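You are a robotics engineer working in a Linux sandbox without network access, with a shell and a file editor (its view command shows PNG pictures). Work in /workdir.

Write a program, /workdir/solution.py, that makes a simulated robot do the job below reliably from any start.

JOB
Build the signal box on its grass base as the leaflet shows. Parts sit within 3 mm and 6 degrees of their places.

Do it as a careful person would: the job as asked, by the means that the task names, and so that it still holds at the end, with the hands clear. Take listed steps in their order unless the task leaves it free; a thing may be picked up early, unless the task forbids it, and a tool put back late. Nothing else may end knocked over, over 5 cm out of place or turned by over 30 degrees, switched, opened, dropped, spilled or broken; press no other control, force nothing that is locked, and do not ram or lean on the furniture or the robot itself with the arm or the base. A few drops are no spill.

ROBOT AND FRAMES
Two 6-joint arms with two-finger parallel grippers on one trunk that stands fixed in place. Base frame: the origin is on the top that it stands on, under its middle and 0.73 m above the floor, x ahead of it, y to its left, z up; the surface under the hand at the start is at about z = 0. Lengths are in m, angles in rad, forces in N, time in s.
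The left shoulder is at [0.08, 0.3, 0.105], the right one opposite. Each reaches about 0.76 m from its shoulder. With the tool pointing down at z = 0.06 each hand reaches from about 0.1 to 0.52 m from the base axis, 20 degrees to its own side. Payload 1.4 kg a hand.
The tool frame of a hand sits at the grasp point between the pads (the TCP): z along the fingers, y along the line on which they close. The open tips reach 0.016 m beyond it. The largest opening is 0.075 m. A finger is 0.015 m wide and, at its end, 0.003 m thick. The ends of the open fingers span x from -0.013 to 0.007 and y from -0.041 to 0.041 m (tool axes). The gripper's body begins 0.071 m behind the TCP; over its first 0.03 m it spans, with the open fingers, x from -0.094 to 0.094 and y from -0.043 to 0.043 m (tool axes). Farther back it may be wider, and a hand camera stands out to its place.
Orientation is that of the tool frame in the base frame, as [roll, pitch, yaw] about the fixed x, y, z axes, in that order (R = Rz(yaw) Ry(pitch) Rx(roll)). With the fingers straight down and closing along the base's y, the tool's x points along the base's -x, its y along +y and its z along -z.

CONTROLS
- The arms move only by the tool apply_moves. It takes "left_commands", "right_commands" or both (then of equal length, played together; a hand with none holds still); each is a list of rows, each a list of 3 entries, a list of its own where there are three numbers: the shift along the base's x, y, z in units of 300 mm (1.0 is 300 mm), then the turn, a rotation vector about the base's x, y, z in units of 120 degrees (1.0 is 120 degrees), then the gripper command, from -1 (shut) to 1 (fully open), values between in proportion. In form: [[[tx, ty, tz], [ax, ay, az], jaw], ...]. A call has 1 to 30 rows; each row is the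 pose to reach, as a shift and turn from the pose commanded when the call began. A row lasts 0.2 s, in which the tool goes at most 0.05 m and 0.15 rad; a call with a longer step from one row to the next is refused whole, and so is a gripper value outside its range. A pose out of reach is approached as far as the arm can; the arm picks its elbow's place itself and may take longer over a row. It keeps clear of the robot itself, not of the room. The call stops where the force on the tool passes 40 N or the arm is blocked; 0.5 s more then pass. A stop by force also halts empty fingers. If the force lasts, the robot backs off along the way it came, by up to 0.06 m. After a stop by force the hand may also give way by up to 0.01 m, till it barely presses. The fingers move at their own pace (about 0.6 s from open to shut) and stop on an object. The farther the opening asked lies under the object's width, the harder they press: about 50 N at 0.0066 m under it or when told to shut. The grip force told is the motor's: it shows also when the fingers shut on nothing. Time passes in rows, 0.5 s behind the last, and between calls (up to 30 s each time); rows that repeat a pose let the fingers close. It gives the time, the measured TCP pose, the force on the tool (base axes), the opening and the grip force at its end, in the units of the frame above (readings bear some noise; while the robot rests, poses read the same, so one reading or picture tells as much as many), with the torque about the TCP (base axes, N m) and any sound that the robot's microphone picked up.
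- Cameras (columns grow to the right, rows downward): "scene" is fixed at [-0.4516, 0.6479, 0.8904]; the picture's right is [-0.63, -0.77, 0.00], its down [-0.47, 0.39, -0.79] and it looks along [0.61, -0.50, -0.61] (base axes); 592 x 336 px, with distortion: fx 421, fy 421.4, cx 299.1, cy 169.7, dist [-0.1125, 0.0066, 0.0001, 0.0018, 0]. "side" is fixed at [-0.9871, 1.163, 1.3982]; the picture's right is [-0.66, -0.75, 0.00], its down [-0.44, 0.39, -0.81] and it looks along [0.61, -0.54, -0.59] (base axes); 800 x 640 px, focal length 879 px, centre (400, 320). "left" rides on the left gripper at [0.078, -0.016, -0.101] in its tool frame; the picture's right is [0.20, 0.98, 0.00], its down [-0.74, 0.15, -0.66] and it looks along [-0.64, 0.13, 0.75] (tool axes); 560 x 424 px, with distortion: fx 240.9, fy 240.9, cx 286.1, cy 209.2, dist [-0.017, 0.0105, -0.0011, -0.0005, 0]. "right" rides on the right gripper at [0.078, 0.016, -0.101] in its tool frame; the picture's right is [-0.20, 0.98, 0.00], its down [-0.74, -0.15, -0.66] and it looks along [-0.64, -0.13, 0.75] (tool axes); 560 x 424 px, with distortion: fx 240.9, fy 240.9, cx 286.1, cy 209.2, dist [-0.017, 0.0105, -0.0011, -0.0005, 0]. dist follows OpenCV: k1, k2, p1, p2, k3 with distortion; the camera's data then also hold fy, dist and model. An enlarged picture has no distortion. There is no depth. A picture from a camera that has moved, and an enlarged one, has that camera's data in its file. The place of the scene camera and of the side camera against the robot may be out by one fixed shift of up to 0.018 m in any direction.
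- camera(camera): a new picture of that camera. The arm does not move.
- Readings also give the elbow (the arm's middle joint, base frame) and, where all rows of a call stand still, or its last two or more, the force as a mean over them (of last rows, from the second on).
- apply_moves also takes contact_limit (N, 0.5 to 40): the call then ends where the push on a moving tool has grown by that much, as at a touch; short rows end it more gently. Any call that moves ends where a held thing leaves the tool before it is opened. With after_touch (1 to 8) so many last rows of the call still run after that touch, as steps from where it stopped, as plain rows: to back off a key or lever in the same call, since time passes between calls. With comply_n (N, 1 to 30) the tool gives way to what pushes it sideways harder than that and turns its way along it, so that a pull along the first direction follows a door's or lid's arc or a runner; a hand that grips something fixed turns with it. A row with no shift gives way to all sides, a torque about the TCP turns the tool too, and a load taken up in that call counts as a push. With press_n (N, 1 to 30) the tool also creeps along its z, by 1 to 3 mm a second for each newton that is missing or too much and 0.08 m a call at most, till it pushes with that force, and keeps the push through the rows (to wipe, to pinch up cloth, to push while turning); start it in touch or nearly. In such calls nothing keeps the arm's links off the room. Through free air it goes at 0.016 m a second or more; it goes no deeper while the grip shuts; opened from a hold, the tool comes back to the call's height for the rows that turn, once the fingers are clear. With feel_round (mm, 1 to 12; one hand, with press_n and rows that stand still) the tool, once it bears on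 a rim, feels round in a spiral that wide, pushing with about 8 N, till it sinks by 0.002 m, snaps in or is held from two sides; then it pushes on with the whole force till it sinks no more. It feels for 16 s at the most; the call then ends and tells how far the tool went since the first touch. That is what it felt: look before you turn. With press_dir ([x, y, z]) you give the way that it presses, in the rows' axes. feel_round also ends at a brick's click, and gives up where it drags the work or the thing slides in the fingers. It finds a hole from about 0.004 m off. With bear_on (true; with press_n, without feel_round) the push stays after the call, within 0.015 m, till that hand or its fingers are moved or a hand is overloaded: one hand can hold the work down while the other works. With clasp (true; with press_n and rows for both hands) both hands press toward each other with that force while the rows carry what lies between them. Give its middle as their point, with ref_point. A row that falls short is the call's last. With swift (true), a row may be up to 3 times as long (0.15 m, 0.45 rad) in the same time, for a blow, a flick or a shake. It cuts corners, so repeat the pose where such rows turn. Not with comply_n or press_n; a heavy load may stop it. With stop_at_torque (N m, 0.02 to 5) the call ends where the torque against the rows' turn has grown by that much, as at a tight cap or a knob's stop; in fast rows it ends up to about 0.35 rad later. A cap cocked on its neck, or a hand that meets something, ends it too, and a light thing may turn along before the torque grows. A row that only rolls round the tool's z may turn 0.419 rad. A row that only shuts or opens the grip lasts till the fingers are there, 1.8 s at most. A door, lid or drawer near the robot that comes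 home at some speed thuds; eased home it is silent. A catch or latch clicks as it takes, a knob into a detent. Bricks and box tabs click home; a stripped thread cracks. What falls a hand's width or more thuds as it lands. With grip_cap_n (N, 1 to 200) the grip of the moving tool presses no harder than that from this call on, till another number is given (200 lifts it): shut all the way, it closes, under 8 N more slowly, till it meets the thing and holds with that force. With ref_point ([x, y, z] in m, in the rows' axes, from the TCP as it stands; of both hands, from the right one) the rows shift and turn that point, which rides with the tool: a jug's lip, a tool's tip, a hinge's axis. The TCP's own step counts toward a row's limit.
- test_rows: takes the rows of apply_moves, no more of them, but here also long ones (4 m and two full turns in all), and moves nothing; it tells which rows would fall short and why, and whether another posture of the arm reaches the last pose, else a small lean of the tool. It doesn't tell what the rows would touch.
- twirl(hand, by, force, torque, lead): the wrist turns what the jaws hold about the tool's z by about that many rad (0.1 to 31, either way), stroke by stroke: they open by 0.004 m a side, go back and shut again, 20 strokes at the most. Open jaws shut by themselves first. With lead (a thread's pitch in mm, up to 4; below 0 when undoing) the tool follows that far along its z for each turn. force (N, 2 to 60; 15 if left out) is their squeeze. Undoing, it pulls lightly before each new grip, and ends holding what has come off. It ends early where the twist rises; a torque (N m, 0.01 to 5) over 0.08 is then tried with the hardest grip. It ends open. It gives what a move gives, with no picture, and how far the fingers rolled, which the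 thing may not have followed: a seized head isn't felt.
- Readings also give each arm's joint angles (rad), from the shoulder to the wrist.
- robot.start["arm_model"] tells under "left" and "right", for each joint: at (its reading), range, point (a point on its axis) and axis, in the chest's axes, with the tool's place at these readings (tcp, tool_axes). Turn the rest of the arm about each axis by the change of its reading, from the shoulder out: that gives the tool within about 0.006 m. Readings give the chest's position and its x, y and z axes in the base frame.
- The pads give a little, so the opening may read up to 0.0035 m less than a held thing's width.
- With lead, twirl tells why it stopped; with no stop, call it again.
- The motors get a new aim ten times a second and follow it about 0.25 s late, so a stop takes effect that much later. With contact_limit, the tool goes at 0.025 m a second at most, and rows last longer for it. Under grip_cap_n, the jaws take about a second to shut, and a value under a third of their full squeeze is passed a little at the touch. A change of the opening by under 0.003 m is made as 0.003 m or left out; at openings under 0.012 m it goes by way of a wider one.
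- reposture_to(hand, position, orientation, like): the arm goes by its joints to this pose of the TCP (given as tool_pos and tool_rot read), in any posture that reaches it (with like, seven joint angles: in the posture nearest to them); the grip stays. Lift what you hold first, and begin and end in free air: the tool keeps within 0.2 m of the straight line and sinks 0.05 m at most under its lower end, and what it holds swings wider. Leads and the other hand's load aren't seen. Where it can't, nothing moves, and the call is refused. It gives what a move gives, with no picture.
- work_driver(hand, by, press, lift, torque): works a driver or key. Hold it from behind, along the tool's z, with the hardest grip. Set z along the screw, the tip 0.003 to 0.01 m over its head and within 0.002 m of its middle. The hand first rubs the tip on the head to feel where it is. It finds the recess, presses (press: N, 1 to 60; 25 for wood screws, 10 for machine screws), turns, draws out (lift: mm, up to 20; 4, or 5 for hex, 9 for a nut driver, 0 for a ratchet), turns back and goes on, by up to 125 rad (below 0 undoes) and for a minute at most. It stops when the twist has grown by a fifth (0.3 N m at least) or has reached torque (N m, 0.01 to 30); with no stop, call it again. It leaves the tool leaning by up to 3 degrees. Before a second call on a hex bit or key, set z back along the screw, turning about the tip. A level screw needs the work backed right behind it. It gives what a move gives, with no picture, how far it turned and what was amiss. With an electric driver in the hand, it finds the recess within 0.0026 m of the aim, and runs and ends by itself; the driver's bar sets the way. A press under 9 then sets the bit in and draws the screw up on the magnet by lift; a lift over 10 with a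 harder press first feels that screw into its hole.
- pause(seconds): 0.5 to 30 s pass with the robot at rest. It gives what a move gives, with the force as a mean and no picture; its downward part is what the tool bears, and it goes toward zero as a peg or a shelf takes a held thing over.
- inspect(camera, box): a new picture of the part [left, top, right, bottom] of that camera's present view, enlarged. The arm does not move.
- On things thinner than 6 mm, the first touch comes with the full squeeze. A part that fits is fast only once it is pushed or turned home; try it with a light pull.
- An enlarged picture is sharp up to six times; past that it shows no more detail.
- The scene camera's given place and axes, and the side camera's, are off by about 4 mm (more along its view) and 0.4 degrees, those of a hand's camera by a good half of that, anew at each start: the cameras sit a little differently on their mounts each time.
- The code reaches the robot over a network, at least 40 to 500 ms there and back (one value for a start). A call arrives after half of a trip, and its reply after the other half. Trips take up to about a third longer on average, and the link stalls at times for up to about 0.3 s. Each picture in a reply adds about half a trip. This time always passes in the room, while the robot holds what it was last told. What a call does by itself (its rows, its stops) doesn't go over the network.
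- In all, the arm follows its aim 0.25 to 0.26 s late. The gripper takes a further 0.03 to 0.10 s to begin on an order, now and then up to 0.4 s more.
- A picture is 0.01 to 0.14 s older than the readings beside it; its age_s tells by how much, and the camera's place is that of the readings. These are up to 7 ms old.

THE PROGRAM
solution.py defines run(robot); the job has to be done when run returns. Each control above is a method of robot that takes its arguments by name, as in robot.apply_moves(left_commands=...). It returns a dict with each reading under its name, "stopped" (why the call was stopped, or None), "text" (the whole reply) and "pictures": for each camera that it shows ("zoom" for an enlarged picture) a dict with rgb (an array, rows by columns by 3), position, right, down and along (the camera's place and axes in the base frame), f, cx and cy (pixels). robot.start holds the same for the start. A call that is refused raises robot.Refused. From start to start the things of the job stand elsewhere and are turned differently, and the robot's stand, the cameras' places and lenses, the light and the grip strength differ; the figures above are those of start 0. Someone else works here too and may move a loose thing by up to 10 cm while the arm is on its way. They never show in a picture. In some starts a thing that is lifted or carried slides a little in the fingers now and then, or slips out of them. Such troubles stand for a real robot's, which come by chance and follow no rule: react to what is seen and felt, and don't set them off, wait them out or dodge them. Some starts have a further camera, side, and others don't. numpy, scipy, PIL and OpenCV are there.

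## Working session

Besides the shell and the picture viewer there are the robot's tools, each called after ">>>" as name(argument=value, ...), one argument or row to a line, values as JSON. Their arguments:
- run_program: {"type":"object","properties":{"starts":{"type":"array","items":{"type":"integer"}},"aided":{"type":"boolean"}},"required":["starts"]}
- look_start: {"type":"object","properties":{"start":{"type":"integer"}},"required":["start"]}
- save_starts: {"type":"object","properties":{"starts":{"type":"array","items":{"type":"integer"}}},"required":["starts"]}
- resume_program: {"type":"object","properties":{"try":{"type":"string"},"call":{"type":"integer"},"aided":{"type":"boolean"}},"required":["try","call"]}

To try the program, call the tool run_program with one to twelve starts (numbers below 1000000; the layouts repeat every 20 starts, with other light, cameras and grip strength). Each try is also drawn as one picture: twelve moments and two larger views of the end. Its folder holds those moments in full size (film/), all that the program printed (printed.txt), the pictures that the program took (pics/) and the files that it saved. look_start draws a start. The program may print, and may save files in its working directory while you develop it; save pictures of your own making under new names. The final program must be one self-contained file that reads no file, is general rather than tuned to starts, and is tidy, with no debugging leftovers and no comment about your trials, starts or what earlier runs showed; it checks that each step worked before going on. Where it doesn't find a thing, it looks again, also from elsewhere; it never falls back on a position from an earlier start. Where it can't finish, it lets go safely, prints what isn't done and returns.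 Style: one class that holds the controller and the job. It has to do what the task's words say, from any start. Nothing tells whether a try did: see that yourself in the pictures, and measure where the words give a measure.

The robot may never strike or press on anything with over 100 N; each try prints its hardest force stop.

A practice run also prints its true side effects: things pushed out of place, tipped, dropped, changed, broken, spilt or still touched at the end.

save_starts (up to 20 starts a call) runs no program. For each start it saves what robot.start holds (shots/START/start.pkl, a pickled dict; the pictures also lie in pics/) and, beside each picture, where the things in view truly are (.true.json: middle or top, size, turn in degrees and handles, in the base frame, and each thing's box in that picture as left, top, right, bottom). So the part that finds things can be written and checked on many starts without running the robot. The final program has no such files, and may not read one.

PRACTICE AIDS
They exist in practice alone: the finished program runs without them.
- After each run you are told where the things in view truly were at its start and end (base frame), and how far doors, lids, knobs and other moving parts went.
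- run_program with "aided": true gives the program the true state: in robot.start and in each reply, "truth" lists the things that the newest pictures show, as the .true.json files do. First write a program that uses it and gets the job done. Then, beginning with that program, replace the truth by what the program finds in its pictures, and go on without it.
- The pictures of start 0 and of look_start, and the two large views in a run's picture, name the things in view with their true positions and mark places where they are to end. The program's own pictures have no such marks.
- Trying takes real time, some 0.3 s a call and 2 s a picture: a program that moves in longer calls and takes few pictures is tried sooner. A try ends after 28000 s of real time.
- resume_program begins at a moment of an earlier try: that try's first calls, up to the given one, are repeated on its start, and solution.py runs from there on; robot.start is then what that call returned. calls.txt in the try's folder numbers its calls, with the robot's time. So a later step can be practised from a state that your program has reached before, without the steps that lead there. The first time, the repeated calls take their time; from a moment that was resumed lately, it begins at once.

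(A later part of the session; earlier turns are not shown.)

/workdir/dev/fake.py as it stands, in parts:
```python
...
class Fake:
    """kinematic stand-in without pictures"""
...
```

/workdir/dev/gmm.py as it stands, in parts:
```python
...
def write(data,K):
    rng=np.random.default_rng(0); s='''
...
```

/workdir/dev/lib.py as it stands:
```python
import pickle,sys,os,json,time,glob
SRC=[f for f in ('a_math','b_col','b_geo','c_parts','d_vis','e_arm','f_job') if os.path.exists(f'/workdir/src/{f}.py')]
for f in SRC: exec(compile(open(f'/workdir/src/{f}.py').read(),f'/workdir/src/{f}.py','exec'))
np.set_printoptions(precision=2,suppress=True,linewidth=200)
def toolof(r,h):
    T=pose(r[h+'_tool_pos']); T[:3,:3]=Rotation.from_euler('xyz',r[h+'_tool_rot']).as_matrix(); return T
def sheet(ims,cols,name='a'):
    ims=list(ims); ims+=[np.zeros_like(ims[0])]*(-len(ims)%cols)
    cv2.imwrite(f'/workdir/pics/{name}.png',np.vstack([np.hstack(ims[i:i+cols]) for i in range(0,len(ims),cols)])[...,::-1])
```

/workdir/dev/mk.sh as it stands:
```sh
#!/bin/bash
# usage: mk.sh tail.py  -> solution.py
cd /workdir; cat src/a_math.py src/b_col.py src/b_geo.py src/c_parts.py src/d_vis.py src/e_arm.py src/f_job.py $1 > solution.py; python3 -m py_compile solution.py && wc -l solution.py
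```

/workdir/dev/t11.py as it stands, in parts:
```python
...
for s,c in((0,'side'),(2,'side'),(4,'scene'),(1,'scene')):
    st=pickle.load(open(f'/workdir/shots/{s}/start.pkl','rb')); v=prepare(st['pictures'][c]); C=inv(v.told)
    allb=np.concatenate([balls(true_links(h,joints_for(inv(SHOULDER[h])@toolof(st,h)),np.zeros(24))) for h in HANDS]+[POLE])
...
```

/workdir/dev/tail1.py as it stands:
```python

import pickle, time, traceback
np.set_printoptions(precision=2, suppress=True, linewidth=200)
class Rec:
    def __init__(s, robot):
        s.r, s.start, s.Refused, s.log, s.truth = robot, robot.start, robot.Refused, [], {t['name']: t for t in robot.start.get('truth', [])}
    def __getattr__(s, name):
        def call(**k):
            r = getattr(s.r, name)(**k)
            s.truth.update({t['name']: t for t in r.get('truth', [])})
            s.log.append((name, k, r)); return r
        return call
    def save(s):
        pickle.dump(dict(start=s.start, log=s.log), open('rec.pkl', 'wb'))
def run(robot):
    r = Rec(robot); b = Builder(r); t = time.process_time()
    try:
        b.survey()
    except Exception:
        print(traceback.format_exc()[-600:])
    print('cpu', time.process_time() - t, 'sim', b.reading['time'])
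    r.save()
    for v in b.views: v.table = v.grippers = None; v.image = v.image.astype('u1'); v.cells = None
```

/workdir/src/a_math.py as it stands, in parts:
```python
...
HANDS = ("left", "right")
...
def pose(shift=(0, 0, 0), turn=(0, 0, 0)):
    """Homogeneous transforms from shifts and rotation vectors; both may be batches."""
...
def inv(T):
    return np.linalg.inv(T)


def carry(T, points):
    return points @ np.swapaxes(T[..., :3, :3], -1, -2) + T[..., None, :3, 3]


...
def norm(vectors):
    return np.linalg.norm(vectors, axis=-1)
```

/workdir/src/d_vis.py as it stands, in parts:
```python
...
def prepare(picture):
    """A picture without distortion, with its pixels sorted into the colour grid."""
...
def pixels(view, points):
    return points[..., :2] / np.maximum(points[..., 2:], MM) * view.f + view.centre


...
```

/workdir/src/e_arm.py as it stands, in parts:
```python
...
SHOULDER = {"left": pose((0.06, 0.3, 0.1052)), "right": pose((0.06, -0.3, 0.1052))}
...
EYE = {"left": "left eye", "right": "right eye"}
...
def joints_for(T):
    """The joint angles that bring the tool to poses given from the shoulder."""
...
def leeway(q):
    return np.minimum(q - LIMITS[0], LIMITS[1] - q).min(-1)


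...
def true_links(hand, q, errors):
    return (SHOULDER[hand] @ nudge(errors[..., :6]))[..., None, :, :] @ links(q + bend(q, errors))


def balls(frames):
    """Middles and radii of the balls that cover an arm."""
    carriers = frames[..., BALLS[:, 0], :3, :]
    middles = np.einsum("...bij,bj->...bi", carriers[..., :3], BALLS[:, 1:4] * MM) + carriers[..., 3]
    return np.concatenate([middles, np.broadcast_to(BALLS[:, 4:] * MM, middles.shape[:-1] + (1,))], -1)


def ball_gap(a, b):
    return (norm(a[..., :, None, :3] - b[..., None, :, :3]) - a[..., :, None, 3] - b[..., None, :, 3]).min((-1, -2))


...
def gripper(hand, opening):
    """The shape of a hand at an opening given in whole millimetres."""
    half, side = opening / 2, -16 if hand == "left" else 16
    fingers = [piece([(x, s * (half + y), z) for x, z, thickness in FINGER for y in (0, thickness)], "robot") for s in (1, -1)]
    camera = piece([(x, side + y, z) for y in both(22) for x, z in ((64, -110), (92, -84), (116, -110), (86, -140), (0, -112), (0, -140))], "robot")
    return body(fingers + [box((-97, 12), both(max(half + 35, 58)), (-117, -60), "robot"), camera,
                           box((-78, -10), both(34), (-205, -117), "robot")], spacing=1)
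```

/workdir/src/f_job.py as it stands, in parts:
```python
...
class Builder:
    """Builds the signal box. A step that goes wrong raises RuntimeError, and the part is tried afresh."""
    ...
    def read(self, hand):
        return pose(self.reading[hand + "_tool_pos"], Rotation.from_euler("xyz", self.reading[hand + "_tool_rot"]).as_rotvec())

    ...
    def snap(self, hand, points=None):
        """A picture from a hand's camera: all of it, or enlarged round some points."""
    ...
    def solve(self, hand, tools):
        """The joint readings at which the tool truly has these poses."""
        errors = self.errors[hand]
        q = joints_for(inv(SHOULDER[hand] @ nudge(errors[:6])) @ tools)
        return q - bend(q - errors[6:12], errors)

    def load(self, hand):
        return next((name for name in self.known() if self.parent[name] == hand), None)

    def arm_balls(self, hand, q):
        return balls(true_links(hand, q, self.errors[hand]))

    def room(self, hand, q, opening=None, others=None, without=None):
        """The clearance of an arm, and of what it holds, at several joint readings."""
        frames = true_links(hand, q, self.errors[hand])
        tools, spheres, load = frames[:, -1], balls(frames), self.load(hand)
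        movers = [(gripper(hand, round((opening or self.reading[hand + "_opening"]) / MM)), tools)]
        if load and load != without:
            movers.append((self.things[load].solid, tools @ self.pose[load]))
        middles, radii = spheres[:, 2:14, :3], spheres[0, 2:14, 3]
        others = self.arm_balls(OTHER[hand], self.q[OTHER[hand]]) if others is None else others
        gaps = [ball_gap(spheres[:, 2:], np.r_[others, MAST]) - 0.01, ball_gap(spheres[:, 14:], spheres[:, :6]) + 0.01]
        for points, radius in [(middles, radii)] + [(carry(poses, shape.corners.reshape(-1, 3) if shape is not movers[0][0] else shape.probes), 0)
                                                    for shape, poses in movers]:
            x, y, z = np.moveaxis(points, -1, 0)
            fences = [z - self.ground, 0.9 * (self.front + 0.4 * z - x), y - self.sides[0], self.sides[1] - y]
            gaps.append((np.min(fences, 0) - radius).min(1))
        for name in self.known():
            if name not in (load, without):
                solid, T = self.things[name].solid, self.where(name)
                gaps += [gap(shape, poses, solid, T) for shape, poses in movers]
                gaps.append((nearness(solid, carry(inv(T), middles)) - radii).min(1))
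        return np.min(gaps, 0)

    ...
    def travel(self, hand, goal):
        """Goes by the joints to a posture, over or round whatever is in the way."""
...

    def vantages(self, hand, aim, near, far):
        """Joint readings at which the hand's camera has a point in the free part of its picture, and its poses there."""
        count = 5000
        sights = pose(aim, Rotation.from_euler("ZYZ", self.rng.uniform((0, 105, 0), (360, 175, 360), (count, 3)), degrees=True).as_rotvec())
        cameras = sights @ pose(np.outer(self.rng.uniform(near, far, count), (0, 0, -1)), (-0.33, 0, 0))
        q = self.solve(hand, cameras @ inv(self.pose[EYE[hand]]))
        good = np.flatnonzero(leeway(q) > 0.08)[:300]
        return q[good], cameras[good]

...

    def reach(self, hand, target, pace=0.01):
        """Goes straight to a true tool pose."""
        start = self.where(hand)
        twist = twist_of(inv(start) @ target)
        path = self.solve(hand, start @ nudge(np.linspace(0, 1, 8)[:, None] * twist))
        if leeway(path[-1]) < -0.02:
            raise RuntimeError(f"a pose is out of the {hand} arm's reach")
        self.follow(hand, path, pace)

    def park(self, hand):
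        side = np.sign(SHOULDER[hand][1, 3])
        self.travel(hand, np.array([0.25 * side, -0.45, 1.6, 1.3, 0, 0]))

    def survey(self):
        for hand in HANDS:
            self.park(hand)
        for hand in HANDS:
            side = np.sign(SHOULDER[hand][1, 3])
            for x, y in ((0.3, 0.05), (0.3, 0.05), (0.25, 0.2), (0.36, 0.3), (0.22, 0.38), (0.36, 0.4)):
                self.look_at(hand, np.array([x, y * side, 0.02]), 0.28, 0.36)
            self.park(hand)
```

```bash
cd /workdir/dev; cat > t12.py <<'EOF'
from fake import *
f=Fake(pickle.load(open(f'/workdir/shots/0/start.pkl','rb'))); b=Builder(f)
for h in HANDS: b.park(h)
print(f.T['left'][:3,3])
for aim in((0.3, 0.05), (0.25, 0.2), (0.36, 0.3), (0.22, 0.38), (0.36, 0.4)):
    q,c=b.vantages('left',np.r_[aim,.02],.28,.36); r=b.room('left',q); sp=b.arm_balls('left',q)
    print(len(q),(r>.025).sum(),np.percentile(r,[10,50,90,100])*1000,'self',np.percentile(ball_gap(sp[:,14:],sp[:,:6]),[10,50,90])*1000,'mast',np.percentile(ball_gap(sp[:,2:],MAST),[10,50,90])*1000,np.percentile(c[:,2,3],[10,50,90]))
EOF
OMP_NUM_THREADS=1 python3 t12.py 2>&1 | tail -40
```

```text
[0.31 0.36 0.23]
300 117 [-58.56  17.62  29.94  30.2 ] self [ -9.92  73.59 157.71] mast [ 25.5  167.69 228.82] [0.15 0.24 0.32]
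40 0 [-176.93   10.14   18.87   24.54] self [-51.07  19.47  61.27] mast [114.06 182.18 271.7 ] [0.12 0.24 0.28]
300 88 [-77.56  16.37  29.39  30.2 ] self [-39.61  48.6  127.11] mast [ 65.8  184.53 226.98] [0.14 0.24 0.31]
2 0 [-118.69  -70.17  -21.65   -9.52] self [-48.71 -35.74 -22.76] mast [-47.47  -2.89  41.68] [0.16 0.18 0.21]
300 80 [-67.92  11.82  29.36  30.2 ] self [-30.42  59.27 135.22] mast [ 75.63 188.22 236.88] [0.13 0.24 0.31]
```

```bash
cd /workdir; python3 - <<'EOF'
s=open('/workdir/src/f_job.py').read()
a=s.index("    def vantages("); b=s.index("    def reach(")
s=s[:a]+'''    def vantages(self, hand, points, near, far):
        """Joint readings at which the hand's camera looks at some of these points, and its poses there."""
        count = 6000
        turns = Rotation.from_euler("ZYZ", self.rng.uniform((0, 105, 0), (360, 175, 360), (count, 3)), degrees=True)
        cameras = (pose(self.rng.choice(points, count), turns.as_rotvec())
                   @ pose(np.outer(self.rng.uniform(near, far, count), (0, 0, -1)), self.rng.uniform((-0.45, -0.35, 0), (-0.25, 0.35, 0), (count, 3))))
        q = self.solve(hand, cameras @ inv(self.pose[EYE[hand]]))
        good = np.flatnonzero(leeway(q) > 0.08)[:400]
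        return q[good], cameras[good]

    def scout(self, hand, points, near=0.22, far=0.38):
        """Takes a picture that shows as many points as can be from a new side, and keeps it for searching."""
        q, cameras = self.vantages(hand, points, near, far)
        shown, sights = coverage(cameras, points)
        novelty = np.ones(shown.shape)
        for view in self.views:
            shown_before, sights_before = coverage(view.told, points)
            novelty *= 1 - shown_before * np.maximum(0.4, 1 - norm(sights - sights_before))
        merit = (shown * novelty).sum(1) * (self.room(hand, q) > 0.025)
        if not merit.any():
            raise RuntimeError(f"the {hand} camera can't get a view")
        self.travel(hand, q[merit.argmax()])
        self.views.append(self.snap(hand))
        return self.views[-1]

'''+s[b:]
a=s.index("    def survey(")
s=s[:a]+'''    def survey(self):
        for hand in HANDS:
            self.park(hand)
        for hand in HANDS:
            side = np.sign(SHOULDER[hand][1, 3])
            for reach in (0.12, 0.12, 0.55, 0.55, 0.55, 0.55, 0.55):
                self.scout(hand, self.rng.uniform((0.1 if reach > 0.2 else 0.2, -0.1, 0.02), (0.5 if reach > 0.2 else 0.4, reach, 0.02), (200, 3)) * (1, side, 1))
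            self.park(hand)
'''
s=s.replace("spheres[:, 2:14, :3], spheres[0, 2:14, 3]","spheres[:, 4:14, :3], spheres[0, 4:14, 3]")
open('/workdir/src/f_job.py','w').write(s)
s=open('/workdir/src/e_arm.py').read()
s+='''

def coverage(cameras, points):
    """How well hand cameras show points in the part of the picture that the fingers leave free, and from which side."""
    x, y, z = np.moveaxis(carry(inv(cameras), points), -1, 0)
    sights = cameras[..., None, :3, 3] - points
    ranges = norm(sights)
    shown = (np.abs(x) < 1.05 * z) & (y > -0.8 * z) & (y < -0.1 * z)
    return shown * np.clip(0.33 / ranges, 0, 1) ** 2 * np.clip(1.5 * sights[..., 2] / ranges, 0, 1), sights / ranges[..., None]
'''
open('/workdir/src/e_arm.py','w').write(s)
EOF
cd dev; OMP_NUM_THREADS=1 python3 fake.py 2>&1 | tail -40; ./mk.sh dev/tail1.py
```

```text
0.7529089450836182
left [0.27 0.11 0.21] [0.26 0.22 0.28] 45
left [0.22 0.05 0.14] [0.12 0.1  0.2 ] 60
left [0.29 0.24 0.16] [0.25 0.12 0.2 ] 81
left [0.29 0.35 0.15] [0.31 0.35 0.28] 122
left [0.34 0.25 0.19] [0.31 0.36 0.25] 138
left [0.2  0.48 0.16] [0.1  0.44 0.22] 161
left [0.28 0.45 0.21] [0.24 0.5  0.32] 185
right [ 0.26 -0.1   0.2 ] [ 0.21 -0.21  0.24] 227
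right [0.23 0.01 0.21] [ 0.23 -0.04  0.33] 256
right [ 0.36 -0.3   0.18] [ 0.25 -0.27  0.24] 292
right [ 0.3  -0.16  0.2 ] [ 0.19 -0.12  0.26] 299
right [ 0.18 -0.27  0.15] [ 0.08 -0.2   0.21] 307
right [ 0.25 -0.29  0.15] [ 0.15 -0.33  0.22] 329
right [ 0.29 -0.27  0.25] [ 0.29 -0.22  0.37] 360
1.6019930839538574 [0.31 0.36 0.23]
0.7127397060394287
left [0.27 0.11 0.21] [0.26 0.22 0.28] 46
left [0.22 0.05 0.14] [0.12 0.1  0.2 ] 61
left [0.29 0.24 0.16] [0.25 0.12 0.2 ] 82
left [0.29 0.35 0.15] [0.31 0.35 0.28] 123
left [0.34 0.25 0.19] [0.31 0.36 0.25] 139
left [0.2  0.48 0.16] [0.1  0.44 0.22] 162
left [0.28 0.45 0.21] [0.24 0.5  0.32] 186
right [ 0.26 -0.1   0.2 ] [ 0.21 -0.21  0.24] 227
right [0.23 0.01 0.21] [ 0.23 -0.04  0.33] 256
right [ 0.36 -0.3   0.18] [ 0.25 -0.27  0.24] 292
right [ 0.3  -0.16  0.2 ] [ 0.19 -0.12  0.26] 299
right [ 0.18 -0.27  0.15] [ 0.08 -0.2   0.21] 307
right [ 0.25 -0.29  0.15] [ 0.15 -0.33  0.22] 330
right [ 0.29 -0.27  0.25] [ 0.29 -0.22  0.37] 361
1.530982255935669 [0.31 0.36 0.23]
901 solution.py
```

>>> run_program(
  starts=[21,26],
  aided=true,
)

```text
start 21: the program ran to its end; ended at 95 s after 35 calls; force stops 0; side effects: none; picture: runs/010_start21/film.png
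truly, at the start (base frame, m): signal box base middle [0.282, 0.075, 0.035], turned -5.0 degrees; brick staircase middle [0.354, -0.253, 0.047], turned -90.0 degrees; window wall middle [0.339, 0.437, 0.035], turned -90.0 degrees; long plain wall middle [0.392, 0.437, 0.035], turned -90.0 degrees; door wall middle [0.364, 0.343, 0.035], turned 0.0 degrees; short plain wall middle [0.364, 0.293, 0.035], turned 0.0 degrees; cabin floor middle [0.212, 0.427, 0.025], turned -87.0 degrees; lever frame middle [0.262, 0.307, 0.023], turned -96.0 degrees; iron stove middle [0.105, 0.356, 0.017], turned 1.0 degrees; glazed cabin middle [0.346, -0.106, 0.03], turned 141.0 degrees; slate roof middle [0.202, -0.089, 0.028], turned 90.0 degrees; brick chimney middle [0.45, -0.269, 0.019], turned 180.0 degrees; water butt middle [0.138, -0.195, 0.021], turned 64.0 degrees; signal box roof board middle [0.284, -0.165, 0.013], turned -90.0 degrees; signal box wall board middle [0.284, 0.385, 0.013], turned -90.0 degrees; green plug middle [0.214, 0.854, 0.007], turned -90.0 degrees
truly, at the end (base frame, m): signal box base middle [0.282, 0.075, 0.035], turned -5.0 degrees; brick staircase middle [0.354, -0.253, 0.047], turned -90.0 degrees; window wall middle [0.339, 0.437, 0.035], turned -90.0 degrees; long plain wall middle [0.392, 0.437, 0.035], turned -90.0 degrees; door wall middle [0.364, 0.343, 0.035], turned 0.0 degrees; short plain wall middle [0.364, 0.293, 0.035], turned 0.0 degrees; cabin floor middle [0.212, 0.427, 0.025], turned -87.0 degrees; lever frame middle [0.262, 0.307, 0.023], turned -96.0 degrees; iron stove middle [0.105, 0.356, 0.017], turned 1.0 degrees; glazed cabin middle [0.346, -0.106, 0.03], turned 141.0 degrees; slate roof middle [0.202, -0.089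, 0.028], turned 90.0 degrees; brick chimney middle [0.45, -0.269, 0.019], turned 180.0 degrees; water butt middle [0.138, -0.195, 0.021], turned 64.0 degrees; signal box wall board middle [0.284, 0.385, 0.013], turned -90.0 degrees; signal box roof board middle [0.284, -0.165, 0.013], turned -90.0 degrees; signal box leaflet middle [0.565, 0.139, 0.133], turned -92.0 degrees
cpu 1.0113964990000002 sim 95.4

start 26: the program ran to its end; ended at 92 s after 35 calls; force stops 0; side effects: none; picture: runs/010_start26/film.png
truly, at the start (base frame, m): signal box base middle [0.248, 0.103, 0.035], turned -72.0 degrees; brick staircase middle [0.403, -0.263, 0.047], turned -87.0 degrees; window wall middle [0.393, 0.44, 0.035], turned -92.0 degrees; long plain wall middle [0.446, 0.439, 0.035], turned -92.0 degrees; door wall middle [0.416, 0.346, 0.035], turned -2.0 degrees; short plain wall middle [0.414, 0.296, 0.035], turned -2.0 degrees; cabin floor middle [0.266, 0.434, 0.025], turned -89.0 degrees; lever frame middle [0.313, 0.313, 0.023], turned -98.0 degrees; iron stove middle [0.235, 0.313, 0.025], turned -92.0 degrees; glazed cabin middle [0.43, -0.095, 0.03], turned -88.0 degrees; slate roof middle [0.254, -0.144, 0.028], turned -83.0 degrees; brick chimney middle [0.355, -0.323, 0.007], turned -14.0 degrees; water butt middle [0.15, -0.226, 0.01], turned 149.0 degrees; signal box wall board middle [0.337, 0.39, 0.013], turned -92.0 degrees; signal box roof board middle [0.328, -0.179, 0.013], turned -87.0 degrees; signal box leaflet middle [0.615, 0.121, 0.133], turned -92.0 degrees
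truly, at the end (base frame, m): signal box base middle [0.248, 0.103, 0.035], turned -72.0 degrees; brick staircase middle [0.403, -0.263, 0.047], turned -87.0 degrees; window wall middle [0.393, 0.44, 0.035], turned -92.0 degrees; long plain wall middle [0.446, 0.439, 0.035], turned -92.0 degrees; door wall middle [0.416, 0.346, 0.035], turned -2.0 degrees; short plain wall middle [0.414, 0.296, 0.035], turned -2.0 degrees; cabin floor middle [0.266, 0.434, 0.025], turned -89.0 degrees; lever frame middle [0.313, 0.313, 0.023], turned -98.0 degrees; iron stove middle [0.235, 0.313, 0.025], turned -92.0 degrees; glazed cabin middle [0.43, -0.095, 0.03], turned -88.0 degrees; slate roof middle [0.254, -0.144, 0.028], turned -83.0 degrees; brick chimney middle [0.355, -0.323, 0.007], turned -14.0 degrees; water butt middle [0.15, -0.226, 0.01], turned 149.0 degrees; signal box wall board middle [0.337, 0.39, 0.013], turned -92.0 degrees; signal box roof board middle [0.328, -0.179, 0.013], turned -87.0 degrees; signal box leaflet middle [0.615, 0.121, 0.133], turned -92.0 degrees
cpu 1.063509882 sim 92.4
```

>>> run_program(
  starts=[20,23,25,29,32,33,35],
  aided=true,
)

```text
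start 20: the program ran to its end; ended at 102 s after 35 calls; force stops 0; side effects: none; picture: runs/011_start20/film.png
truly, at the start (base frame, m): signal box base middle [0.298, -0.044, 0.035], turned -161.0 degrees; brick staircase middle [0.407, -0.414, 0.047], turned -88.0 degrees; window wall middle [0.389, 0.287, 0.035], turned -90.0 degrees; long plain wall middle [0.442, 0.287, 0.035], turned -90.0 degrees; door wall middle [0.414, 0.193, 0.035], turned 0.0 degrees; short plain wall middle [0.414, 0.143, 0.035], turned 0.0 degrees; cabin floor middle [0.262, 0.277, 0.025], turned -87.0 degrees; lever frame middle [0.312, 0.157, 0.023], turned -96.0 degrees; iron stove middle [0.327, 0.345, 0.025], turned -27.0 degrees; glazed cabin middle [0.399, -0.263, 0.03], turned -26.0 degrees; slate roof middle [0.242, -0.288, 0.028], turned -171.0 degrees; brick chimney middle [0.428, -0.366, 0.027], turned 160.0 degrees; water butt middle [0.271, -0.443, 0.021], turned 151.0 degrees; signal box roof board middle [0.333, -0.328, 0.013], turned -88.0 degrees; signal box wall board middle [0.334, 0.235, 0.013], turned -90.0 degrees; signal box leaflet middle [0.628, -0.07, 0.133], turned -89.0 degrees
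truly, at the end (base frame, m): signal box base middle [0.298, -0.044, 0.035], turned -161.0 degrees; brick staircase middle [0.407, -0.414, 0.047], turned -88.0 degrees; window wall middle [0.389, 0.287, 0.035], turned -90.0 degrees; long plain wall middle [0.442, 0.287, 0.035], turned -90.0 degrees; door wall middle [0.414, 0.193, 0.035], turned 0.0 degrees; short plain wall middle [0.414, 0.143, 0.035], turned 0.0 degrees; cabin floor middle [0.262, 0.277, 0.025], turned -87.0 degrees; lever frame middle [0.312, 0.157, 0.023], turned -96.0 degrees; iron stove middle [0.327, 0.345, 0.025], turned -27.0 degrees; glazed cabin middle [0.399, -0.263, 0.03], turned -26.0 degrees; slate roof middle [0.242, -0.288, 0.028], turned -171.0 degrees; brick chimney middle [0.428, -0.366, 0.027], turned 160.0 degrees; water butt middle [0.271, -0.443, 0.021], turned 151.0 degrees; signal box roof board middle [0.333, -0.328, 0.013], turned -88.0 degrees; signal box wall board middle [0.334, 0.235, 0.013], turned -90.0 degrees; yellow plug middle [0.348, 0.698, 0.007], turned -90.0 degrees
cpu 1.072761048 sim 101.8

start 23: the program ran to its end; ended at 96 s after 35 calls; force stops 0; side effects: none; picture: runs/011_start23/film.png
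truly, at the start (base frame, m): signal box base middle [0.258, -0.019, 0.035], turned 1.0 degrees; brick staircase middle [0.362, -0.448, 0.047], turned -102.0 degrees; window wall middle [0.389, 0.287, 0.035], turned -90.0 degrees; long plain wall middle [0.442, 0.287, 0.035], turned -90.0 degrees; door wall middle [0.414, 0.193, 0.035], turned 0.0 degrees; short plain wall middle [0.414, 0.143, 0.035], turned 0.0 degrees; cabin floor middle [0.262, 0.277, 0.025], turned -87.0 degrees; lever frame middle [0.312, 0.157, 0.023], turned -96.0 degrees; iron stove middle [0.155, 0.136, 0.017], turned 164.0 degrees; glazed cabin middle [0.41, -0.357, 0.03], turned -99.0 degrees; slate roof middle [0.278, -0.291, 0.028], turned -126.0 degrees; brick chimney middle [0.405, -0.206, 0.007], turned -99.0 degrees; water butt middle [0.173, -0.443, 0.021], turned -117.0 degrees; signal box wall board middle [0.334, 0.235, 0.013], turned -90.0 degrees; signal box roof board middle [0.312, -0.347, 0.013], turned -102.0 degrees; signal box leaflet middle [0.628, -0.048, 0.133], turned -91.0 degrees
truly, at the end (base frame, m): signal box base middle [0.258, -0.019, 0.035], turned 1.0 degrees; brick staircase middle [0.362, -0.448, 0.047], turned -102.0 degrees; window wall middle [0.389, 0.287, 0.035], turned -90.0 degrees; long plain wall middle [0.442, 0.287, 0.035], turned -90.0 degrees; door wall middle [0.414, 0.193, 0.035], turned 0.0 degrees; short plain wall middle [0.414, 0.143, 0.035], turned 0.0 degrees; cabin floor middle [0.262, 0.277, 0.025], turned -87.0 degrees; lever frame middle [0.312, 0.157, 0.023], turned -96.0 degrees; iron stove middle [0.155, 0.136, 0.017], turned 164.0 degrees; glazed cabin middle [0.41, -0.357, 0.03], turned -99.0 degrees; slate roof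 middle [0.278, -0.291, 0.028], turned -126.0 degrees; brick chimney middle [0.405, -0.206, 0.007], turned -99.0 degrees; water butt middle [0.173, -0.443, 0.021], turned -117.0 degrees; signal box roof board middle [0.312, -0.347, 0.013], turned -102.0 degrees; signal box wall board middle [0.334, 0.235, 0.013], turned -90.0 degrees
cpu 1.027281138 sim 95.8

start 25: the program ran to its end; ended at 92 s after 34 calls; force stops 0; side effects: none; picture: runs/011_start25/film.png
truly, at the start (base frame, m): signal box base middle [0.332, -0.047, 0.035], turned 156.0 degrees; brick staircase middle [0.402, -0.403, 0.047], turned -91.0 degrees; window wall middle [0.389, 0.287, 0.035], turned -90.0 degrees; long plain wall middle [0.442, 0.287, 0.035], turned -90.0 degrees; door wall middle [0.414, 0.193, 0.035], turned 0.0 degrees; short plain wall middle [0.414, 0.143, 0.035], turned 0.0 degrees; cabin floor middle [0.262, 0.277, 0.025], turned -87.0 degrees; lever frame middle [0.312, 0.157, 0.023], turned -96.0 degrees; iron stove middle [0.234, 0.155, 0.025], turned -90.0 degrees; glazed cabin middle [0.405, -0.234, 0.03], turned -39.0 degrees; slate roof middle [0.245, -0.258, 0.028], turned 5.0 degrees; brick chimney middle [0.364, -0.47, 0.007], turned 132.0 degrees; water butt middle [0.198, -0.392, 0.021], turned 148.0 degrees; signal box wall board middle [0.334, 0.235, 0.013], turned -90.0 degrees; signal box roof board middle [0.333, -0.314, 0.013], turned -91.0 degrees; signal box leaflet middle [0.618, 0.048, 0.133], turned -94.0 degrees
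truly, at the end (base frame, m): signal box base middle [0.332, -0.047, 0.035], turned 156.0 degrees; brick staircase middle [0.402, -0.403, 0.047], turned -91.0 degrees; window wall middle [0.389, 0.287, 0.035], turned -90.0 degrees; long plain wall middle [0.442, 0.287, 0.035], turned -90.0 degrees; door wall middle [0.414, 0.193, 0.035], turned 0.0 degrees; short plain wall middle [0.414, 0.143, 0.035], turned 0.0 degrees; cabin floor middle [0.262, 0.277, 0.025], turned -87.0 degrees; lever frame middle [0.312, 0.157, 0.023], turned -96.0 degrees; iron stove middle [0.234, 0.155, 0.025], turned -90.0 degrees; glazed cabin middle [0.405, -0.234, 0.03], turned -39.0 degrees; slate roof middle [0.245, -0.258, 0.028], turned 5.0 degrees; brick chimney middle [0.364, -0.47, 0.007], turned 132.0 degrees; water butt middle [0.198, -0.392, 0.021], turned 148.0 degrees; signal box roof board middle [0.333, -0.314, 0.013], turned -91.0 degrees; signal box wall board middle [0.334, 0.235, 0.013], turned -90.0 degrees; yellow plug middle [0.348, 0.698, 0.007], turned -90.0 degrees
cpu 1.052604334 sim 92.1

start 29: the program ran to its end; ended at 107 s after 35 calls; force stops 0; side effects: none; picture: runs/011_start29/film.png
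truly, at the start (base frame, m): signal box base middle [0.315, 0.061, 0.035], turned -170.0 degrees; brick staircase middle [0.404, -0.303, 0.047], turned -90.0 degrees; window wall middle [0.385, 0.395, 0.035], turned -88.0 degrees; long plain wall middle [0.438, 0.396, 0.035], turned -88.0 degrees; door wall middle [0.413, 0.302, 0.035], turned 2.0 degrees; short plain wall middle [0.415, 0.252, 0.035], turned 2.0 degrees; cabin floor middle [0.259, 0.381, 0.025], turned -85.0 degrees; lever frame middle [0.313, 0.262, 0.023], turned -94.0 degrees; iron stove middle [0.235, 0.258, 0.025], turned -88.0 degrees; glazed cabin middle [0.409, -0.173, 0.03], turned -93.0 degrees; slate roof middle [0.279, -0.205, 0.028], turned 6.0 degrees; brick chimney middle [0.353, -0.374, 0.007], turned -47.0 degrees; water butt middle [0.256, -0.329, 0.021], turned 88.0 degrees; signal box wall board middle [0.332, 0.341, 0.013], turned -88.0 degrees; signal box roof board middle [0.334, -0.215, 0.013], turned -90.0 degrees; signal box leaflet middle [0.613, 0.058, 0.133], turned -88.0 degrees
truly, at the end (base frame, m): signal box base middle [0.315, 0.061, 0.035], turned -170.0 degrees; brick staircase middle [0.404, -0.303, 0.047], turned -90.0 degrees; window wall middle [0.385, 0.395, 0.035], turned -88.0 degrees; long plain wall middle [0.438, 0.396, 0.035], turned -88.0 degrees; door wall middle [0.413, 0.302, 0.035], turned 2.0 degrees; short plain wall middle [0.415, 0.252, 0.035], turned 2.0 degrees; cabin floor middle [0.259, 0.381, 0.025], turned -85.0 degrees; lever frame middle [0.313, 0.262, 0.023], turned -94.0 degrees; iron stove middle [0.235, 0.258, 0.025], turned -88.0 degrees; glazed cabin middle [0.409, -0.173, 0.03], turned -93.0 degrees; slate roof middle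 [0.279, -0.205, 0.028], turned 6.0 degrees; brick chimney middle [0.353, -0.374, 0.007], turned -47.0 degrees; water butt middle [0.256, -0.329, 0.021], turned 88.0 degrees; signal box wall board middle [0.332, 0.341, 0.013], turned -88.0 degrees; signal box roof board middle [0.334, -0.215, 0.013], turned -90.0 degrees
cpu 1.01563652 sim 107.2

start 32: the program ran to its end; ended at 98 s after 34 calls; force stops 0; side effects: none; picture: runs/011_start32/film.png
truly, at the start (base frame, m): signal box base middle [0.24, -0.044, 0.035], turned -134.0 degrees; brick staircase middle [0.404, -0.403, 0.047], turned -90.0 degrees; window wall middle [0.39, 0.284, 0.035], turned -95.0 degrees; long plain wall middle [0.442, 0.279, 0.035], turned -95.0 degrees; door wall middle [0.406, 0.188, 0.035], turned -5.0 degrees; short plain wall middle [0.401, 0.138, 0.035], turned -5.0 degrees; cabin floor middle [0.262, 0.286, 0.025], turned -92.0 degrees; lever frame middle [0.301, 0.161, 0.023], turned -101.0 degrees; iron stove middle [0.223, 0.167, 0.025], turned -95.0 degrees; glazed cabin middle [0.406, -0.242, 0.03], turned -5.0 degrees; slate roof middle [0.262, -0.275, 0.028], turned -86.0 degrees; brick chimney middle [0.395, -0.369, 0.027], turned 83.0 degrees; water butt middle [0.168, -0.468, 0.01], turned -22.0 degrees; signal box wall board middle [0.33, 0.237, 0.013], turned -95.0 degrees; signal box roof board middle [0.334, -0.315, 0.013], turned -90.0 degrees; signal box leaflet middle [0.624, -0.02, 0.133], turned -93.0 degrees
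truly, at the end (base frame, m): signal box base middle [0.24, -0.044, 0.035], turned -134.0 degrees; brick staircase middle [0.404, -0.403, 0.047], turned -90.0 degrees; window wall middle [0.39, 0.284, 0.035], turned -95.0 degrees; long plain wall middle [0.442, 0.279, 0.035], turned -95.0 degrees; door wall middle [0.406, 0.188, 0.035], turned -5.0 degrees; short plain wall middle [0.401, 0.138, 0.035], turned -5.0 degrees; cabin floor middle [0.262, 0.286, 0.025], turned -92.0 degrees; lever frame middle [0.301, 0.161, 0.023], turned -101.0 degrees; iron stove middle [0.223, 0.167, 0.025], turned -95.0 degrees; glazed cabin middle [0.406, -0.242, 0.03], turned -5.0 degrees; slate roof middle [0.262, -0.275, 0.028], turned -86.0 degrees; brick chimney middle [0.395, -0.369, 0.027], turned 83.0 degrees; water butt middle [0.168, -0.468, 0.01], turned -22.0 degrees; signal box roof board middle [0.334, -0.315, 0.013], turned -90.0 degrees; signal box wall board middle [0.33, 0.237, 0.013], turned -95.0 degrees
cpu 1.054526789 sim 98.0

start 33: the program ran to its end; ended at 84 s after 28 calls; force stops 0; side effects: none; picture: runs/011_start33/film.png
truly, at the start (base frame, m): signal box base middle [0.354, 0.165, 0.035], turned -90.0 degrees; brick staircase middle [0.404, -0.203, 0.047], turned -90.0 degrees; window wall middle [0.384, 0.496, 0.035], turned -86.0 degrees; long plain wall middle [0.437, 0.499, 0.035], turned -86.0 degrees; door wall middle [0.415, 0.404, 0.035], turned 4.0 degrees; short plain wall middle [0.418, 0.354, 0.035], turned 4.0 degrees; cabin floor middle [0.258, 0.478, 0.025], turned -83.0 degrees; lever frame middle [0.316, 0.361, 0.023], turned -92.0 degrees; iron stove middle [0.238, 0.354, 0.025], turned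 -86.0 degrees; glazed cabin middle [0.43, -0.08, 0.03], turned 97.0 degrees; slate roof middle [0.28, -0.103, 0.028], turned 6.0 degrees; brick chimney middle [0.501, -0.183, 0.019], turned 98.0 degrees; water butt middle [0.124, -0.185, 0.013], turned 7.0 degrees; signal box wall board middle [0.333, 0.44, 0.013], turned -86.0 degrees; signal box roof board middle [0.334, -0.115, 0.013], turned -90.0 degrees; signal box leaflet middle [0.619, 0.127, 0.133], turned -92.0 degrees
truly, at the end (base frame, m): signal box base middle [0.354, 0.165, 0.035], turned -90.0 degrees; brick staircase middle [0.404, -0.203, 0.047], turned -90.0 degrees; window wall middle [0.384, 0.496, 0.035], turned -86.0 degrees; long plain wall middle [0.437, 0.499, 0.035], turned -86.0 degrees; door wall middle [0.415, 0.404, 0.035], turned 4.0 degrees; short plain wall middle [0.418, 0.354, 0.035], turned 4.0 degrees; cabin floor middle [0.258, 0.478, 0.025], turned -83.0 degrees; lever frame middle [0.316, 0.361, 0.023], turned -92.0 degrees; iron stove middle [0.238, 0.354, 0.025], turned -86.0 degrees; glazed cabin middle [0.43, -0.08, 0.03], turned 97.0 degrees; slate roof middle [0.28, -0.103, 0.028], turned 6.0 degrees; brick chimney middle [0.501, -0.183, 0.019], turned 98.0 degrees; water butt middle [0.124, -0.185, 0.013], turned 7.0 degrees; signal box wall board middle [0.333, 0.44, 0.013], turned -86.0 degrees; signal box roof board middle [0.334, -0.115, 0.013], turned -90.0 degrees; signal box leaflet middle [0.619, 0.127, 0.133], turned -92.0 degrees
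 line 830, in travel
    return self.follow(hand, path, 0.025 if self.load(hand) else 0.04)
           ~~~~~~~~~~~^^^^^^^^^^^^^^^^^^^^^^^^^^^^^^^^^^^^^^^^^^^^^^^^
  File "solution.py", line 817, in follow
    self.play(hand, SHOULDER[hand] @ links(np.r_[q, q[-1:]])[:, -1])
    ~~~~~~~~~^^^^^^^^^^^^^^^^^^^^^^^^^^^^^^^^^^^^^^^^^^^^^^^^^^^^^^^
  File "solution.py", line 808, in play
    raise RuntimeError(f"the {hand} arm was stopped: {self.reading['stopped']}")
RuntimeError: the right arm was stopped: stopped in row 8 (right hand): the arm was blocked; the commanded pose is now the measured one

cpu 0.8380367280000001 sim 83.5

start 35: the program ran to its end; ended at 92 s after 35 calls; force stops 0; side effects: none; picture: runs/011_start35/film.png
truly, at the start (base frame, m): signal box base middle [0.372, 0.066, 0.035], turned 81.0 degrees; brick staircase middle [0.401, -0.319, 0.047], turned -90.0 degrees; window wall middle [0.389, 0.387, 0.035], turned -90.0 degrees; long plain wall middle [0.442, 0.387, 0.035], turned -90.0 degrees; door wall middle [0.414, 0.293, 0.035], turned 0.0 degrees; short plain wall middle [0.414, 0.243, 0.035], turned 0.0 degrees; cabin floor middle [0.262, 0.377, 0.025], turned -87.0 degrees; lever frame middle [0.312, 0.257, 0.023], turned -96.0 degrees; iron stove middle [0.156, 0.271, 0.017], turned 0.0 degrees; glazed cabin middle [0.407, -0.189, 0.03], turned -93.0 degrees; slate roof middle [0.273, -0.163, 0.028], turned 58.0 degrees; brick chimney middle [0.495, -0.289, 0.019], turned 91.0 degrees; water butt middle [0.151, -0.224, 0.01], turned -89.0 degrees; signal box wall board middle [0.334, 0.335, 0.013], turned -90.0 degrees; signal box roof board middle [0.331, -0.231, 0.013], turned -90.0 degrees; signal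 box leaflet middle [0.61, 0.086, 0.133], turned -88.0 degrees
truly, at the end (base frame, m): signal box base middle [0.372, 0.066, 0.035], turned 81.0 degrees; brick staircase middle [0.401, -0.319, 0.047], turned -90.0 degrees; window wall middle [0.389, 0.387, 0.035], turned -90.0 degrees; long plain wall middle [0.442, 0.387, 0.035], turned -90.0 degrees; door wall middle [0.414, 0.293, 0.035], turned 0.0 degrees; short plain wall middle [0.414, 0.243, 0.035], turned 0.0 degrees; cabin floor middle [0.262, 0.377, 0.025], turned -87.0 degrees; lever frame middle [0.312, 0.257, 0.023], turned -96.0 degrees; iron stove middle [0.156, 0.271, 0.017], turned 0.0 degrees; glazed cabin middle [0.407, -0.189, 0.03], turned -93.0 degrees; slate roof middle [0.273, -0.163, 0.028], turned 58.0 degrees; brick chimney middle [0.495, -0.289, 0.019], turned 91.0 degrees; water butt middle [0.151, -0.224, 0.01], turned -89.0 degrees; signal box wall board middle [0.334, 0.335, 0.013], turned -90.0 degrees; signal box roof board middle [0.331, -0.231, 0.013], turned -90.0 degrees; signal box leaflet middle [0.61, 0.086, 0.133], turned -88.0 degrees
cpu 1.0613528479999998 sim 92.0
```

```bash
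cd /workdir; ls runs | tail -9; cat >> dev/lib.py <<'EOF'
NAMES={'signal box base':'base','brick staircase':'stairs','window wall':'window wall','long plain wall':'long wall','door wall':'door wall','short plain wall':'short wall','cabin floor':'floor','lever frame':'levers','iron stove':'stove','glazed cabin':'cabin','slate roof':'roof','brick chimney':'chimney','water butt':'butt','signal box roof board':'rboard','signal box wall board':'wboard'}
def rec(run): return pickle.load(open(glob.glob(f'/workdir/runs/{run}*/rec.pkl')[0],'rb'))
EOF
cd dev; cat > t13.py <<'EOF'
from lib import *
R=rec('010_start26'); ims=[cv2.resize(r['pictures'][k['camera']]['rgb'],(400,303),interpolation=cv2.INTER_AREA) for n,k,r in R['log'] if n=='camera']; sheet(ims,4)
for n,k,r in R['log']:
    for t in r.get('truth',[]):
        if t['name'] in('water butt','brick chimney'): print(t); break
    else: continue
    break
print([k for k in R['log'][0][2]])
EOF
python3 t13.py 2>&1 | tail
```

```text
010_start21
010_start26
011_start20
011_start23
011_start25
011_start29
011_start32
011_start33
011_start35
{'name': 'brick chimney', 'centre': [0.355, -0.323, 0.007], 'size': [0.014, 0.014, 0.038], 'yaw': -14.0, 'tilt': 90, 'foot_top_z': [0.0, 0.014]}
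['stopped', 'text', 'time', 'left_tool_pos', 'left_tool_rot', 'left_ft_force', 'left_torque', 'left_opening', 'left_gripper_force', 'left_joint angles', 'left_elbow', 'right_tool_pos', 'right_tool_rot', 'right_ft_force', 'right_torque', 'right_opening', 'right_gripper_force', 'right_joint angles', 'right_elbow', "left joints allow a turn about the tool's z of", 'chest position', 'chest axes', 'truth', 'pictures']
```

```bash
cd /workdir/dev; cat > t14.py <<'EOF'
from lib import *
R=rec('011_start33'); n,k,r=R['log'][-1]; print(r['text'][:900])
q=joints_for(inv(SHOULDER['right'])@toolof(r,'right')); F=true_links('right',q,USUAL_ERRORS); print(q); print(balls(F)*1000); print(carry(F[-1],gripper('right',75).probes).min(0))
print(np.array([x[0] for x in k['right_commands']])*300)
print(R['log'][-3][2]['right_tool_pos'])
EOF
python3 t14.py 2>&1 | tail -60
```

```text
time: 83.5
left_tool_pos: [0.3016, 0.3641, 0.2317]
left_tool_rot: [3.13, 0.668, -2.914]
left_ft_force: [0.1, 1.4, -0.5]
left_torque: [0.0, 0.02, 0.02]
left_opening: 0.0749
left_gripper_force: 0.1
left_joint angles: [-0.262, -0.447, 0.0, 1.829, 1.089, 1.56, -0.028]
left_elbow: [-0.0309, 0.2759, 0.343]
right_tool_pos: [0.1984, -0.2559, 0.1627]
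right_tool_rot: [-3.088, 0.435, 2.769]
right_ft_force: [0.5, 0.0, -0.9]
right_torque: [-0.05, 0.01, -0.02]
right_opening: 0.0749
right_gripper_force: 0.1
right_joint angles: [0.51, -0.59, 0.0, 2.082, 1.407, 1.937, 0.846]
right_elbow: [-0.0509, -0.362, 0.324]
right joints allow a turn about the tool's z of: [1.222, -2.618]
the right forearm leant on something, up to 40 N
chest position: [0.0001, -0.0, 0.1053]
chest axes: [[1.0, -0.0001, 0.0], [0.0001, 1.0, 0.0], [0.0, 0.0, 1.0]]
hardest press of base, trunk or arm so far: 39 N
stops so far: 1
stopped 
[ 0.51 -0.59  1.84  1.65 -0.37  0.85]
[[  60.   -300.     35.2    60.  ]
 [  68.73 -295.13  105.2    62.  ]
 [  48.39 -306.47  155.12   45.  ]
 [  24.16 -319.98  196.72   45.  ]
 [  -0.06 -333.48  238.32   45.  ]
 [ -24.29 -346.99  279.92   45.  ]
 [ -50.46 -361.58  324.84   55.  ]
 [ -19.45 -344.29  378.13   45.  ]
 [  22.17 -321.09  393.3    45.  ]
 [  63.78 -297.89  408.47   45.  ]
 [ 105.39 -274.69  423.64   45.  ]
 [ 159.44 -244.57  401.37   48.  ]
 [ 211.74 -215.41  343.57   45.  ]
 [ 174.28 -236.29  329.34   42.  ]
 [ 191.03 -245.93  287.27   45.  ]
 [ 221.53 -260.1   264.14   60.  ]
 [ 179.05 -243.72  243.48   60.  ]
 [  89.18 -207.01  232.31   42.  ]
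 [ 200.75 -256.21  188.95   50.  ]]
[ 0.06 -0.34  0.14]
[[  -5.95   -8.38   -0.59]
 [ -22.87  -26.96   -3.47]
 [ -46.93  -50.77  -10.59]
 [ -73.82  -74.3   -22.55]
 [ -98.56  -93.4   -37.35]
 [-116.36 -105.74  -50.43]
 [-123.13 -110.14  -55.99]
 [-123.13 -110.14  -55.99]]
[0.3, -0.1565, 0.2032]
```

View /workdir/runs/011_start33/film.png

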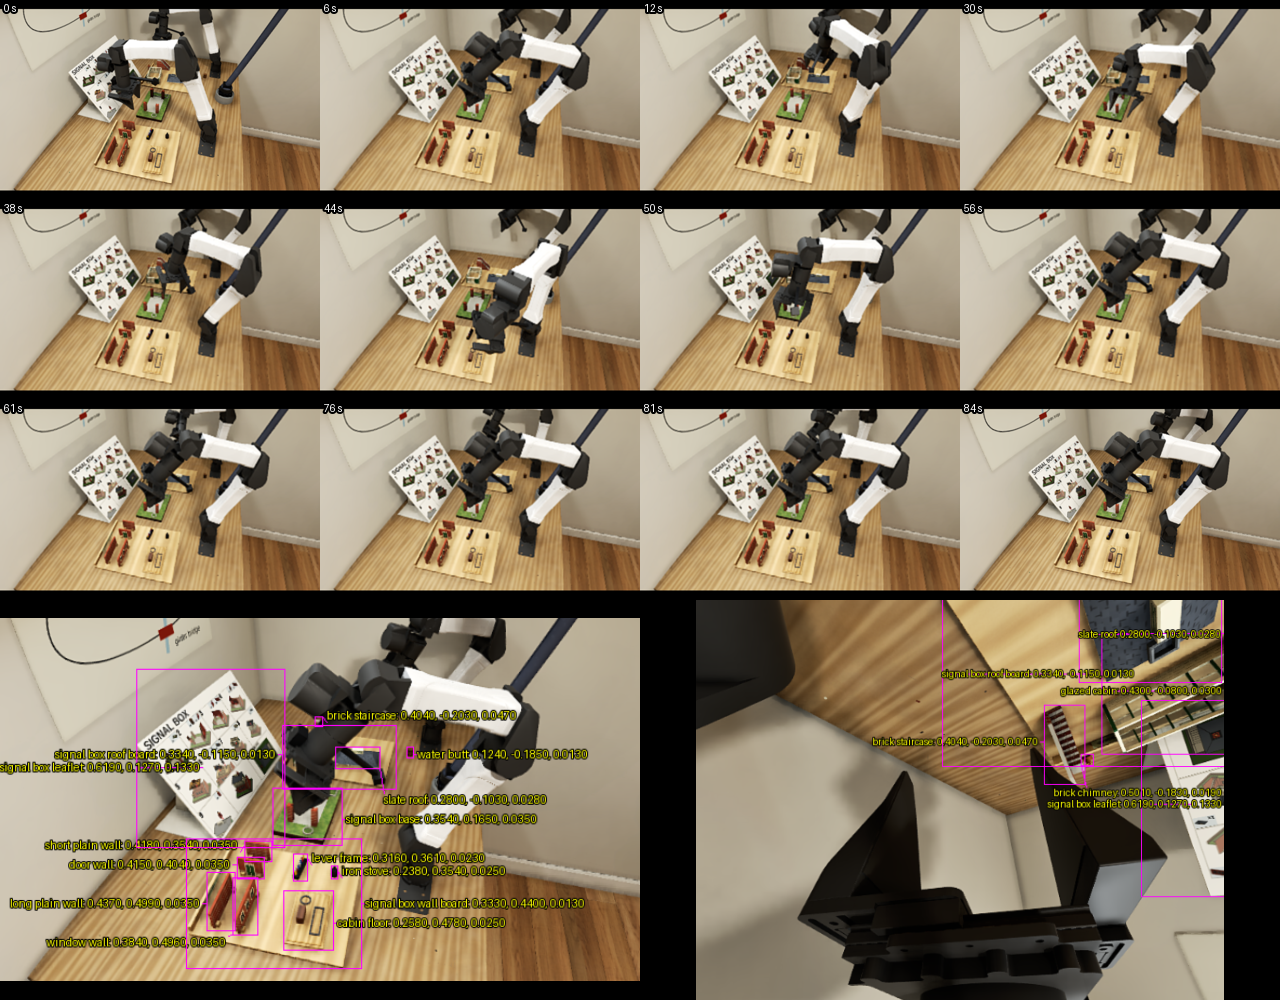

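```bash
cd /workdir/dev; cat > t15.py <<'EOF'
from lib import *
ims=[]
for s in range(20):
    st=pickle.load(open(f'/workdir/shots/{s}/start.pkl','rb')); v=prepare(st['pictures'].get('side',st['pictures']['scene'])); C=inv(v.told)
    sc=200; xs=1.1-np.arange(290)/sc; ys=1-np.arange(390)/sc
    P=np.stack(np.broadcast_arrays(xs[:,None],ys[None],0),-1); im=cv2.remap(v.image,pixels(v,carry(C,P)).astype('f4'),None,cv2.INTER_LINEAR).clip(0,255).astype('u1')
    for y in(-.4,-.5,-.6,-.7,0,.6): 
        u=int((1-y)*sc); im[::4,u]=(0,255,255)
    for x in(0,.5): im[int((1.1-x)*sc),::4]=(0,255,255)
    cv2.putText(im,str(s),(5,20),0,.6,(255,0,255),2); ims.append(im)
sheet(ims,4)
EOF
python3 t15.py 2>&1 | tail
```

```text
(no output)
```

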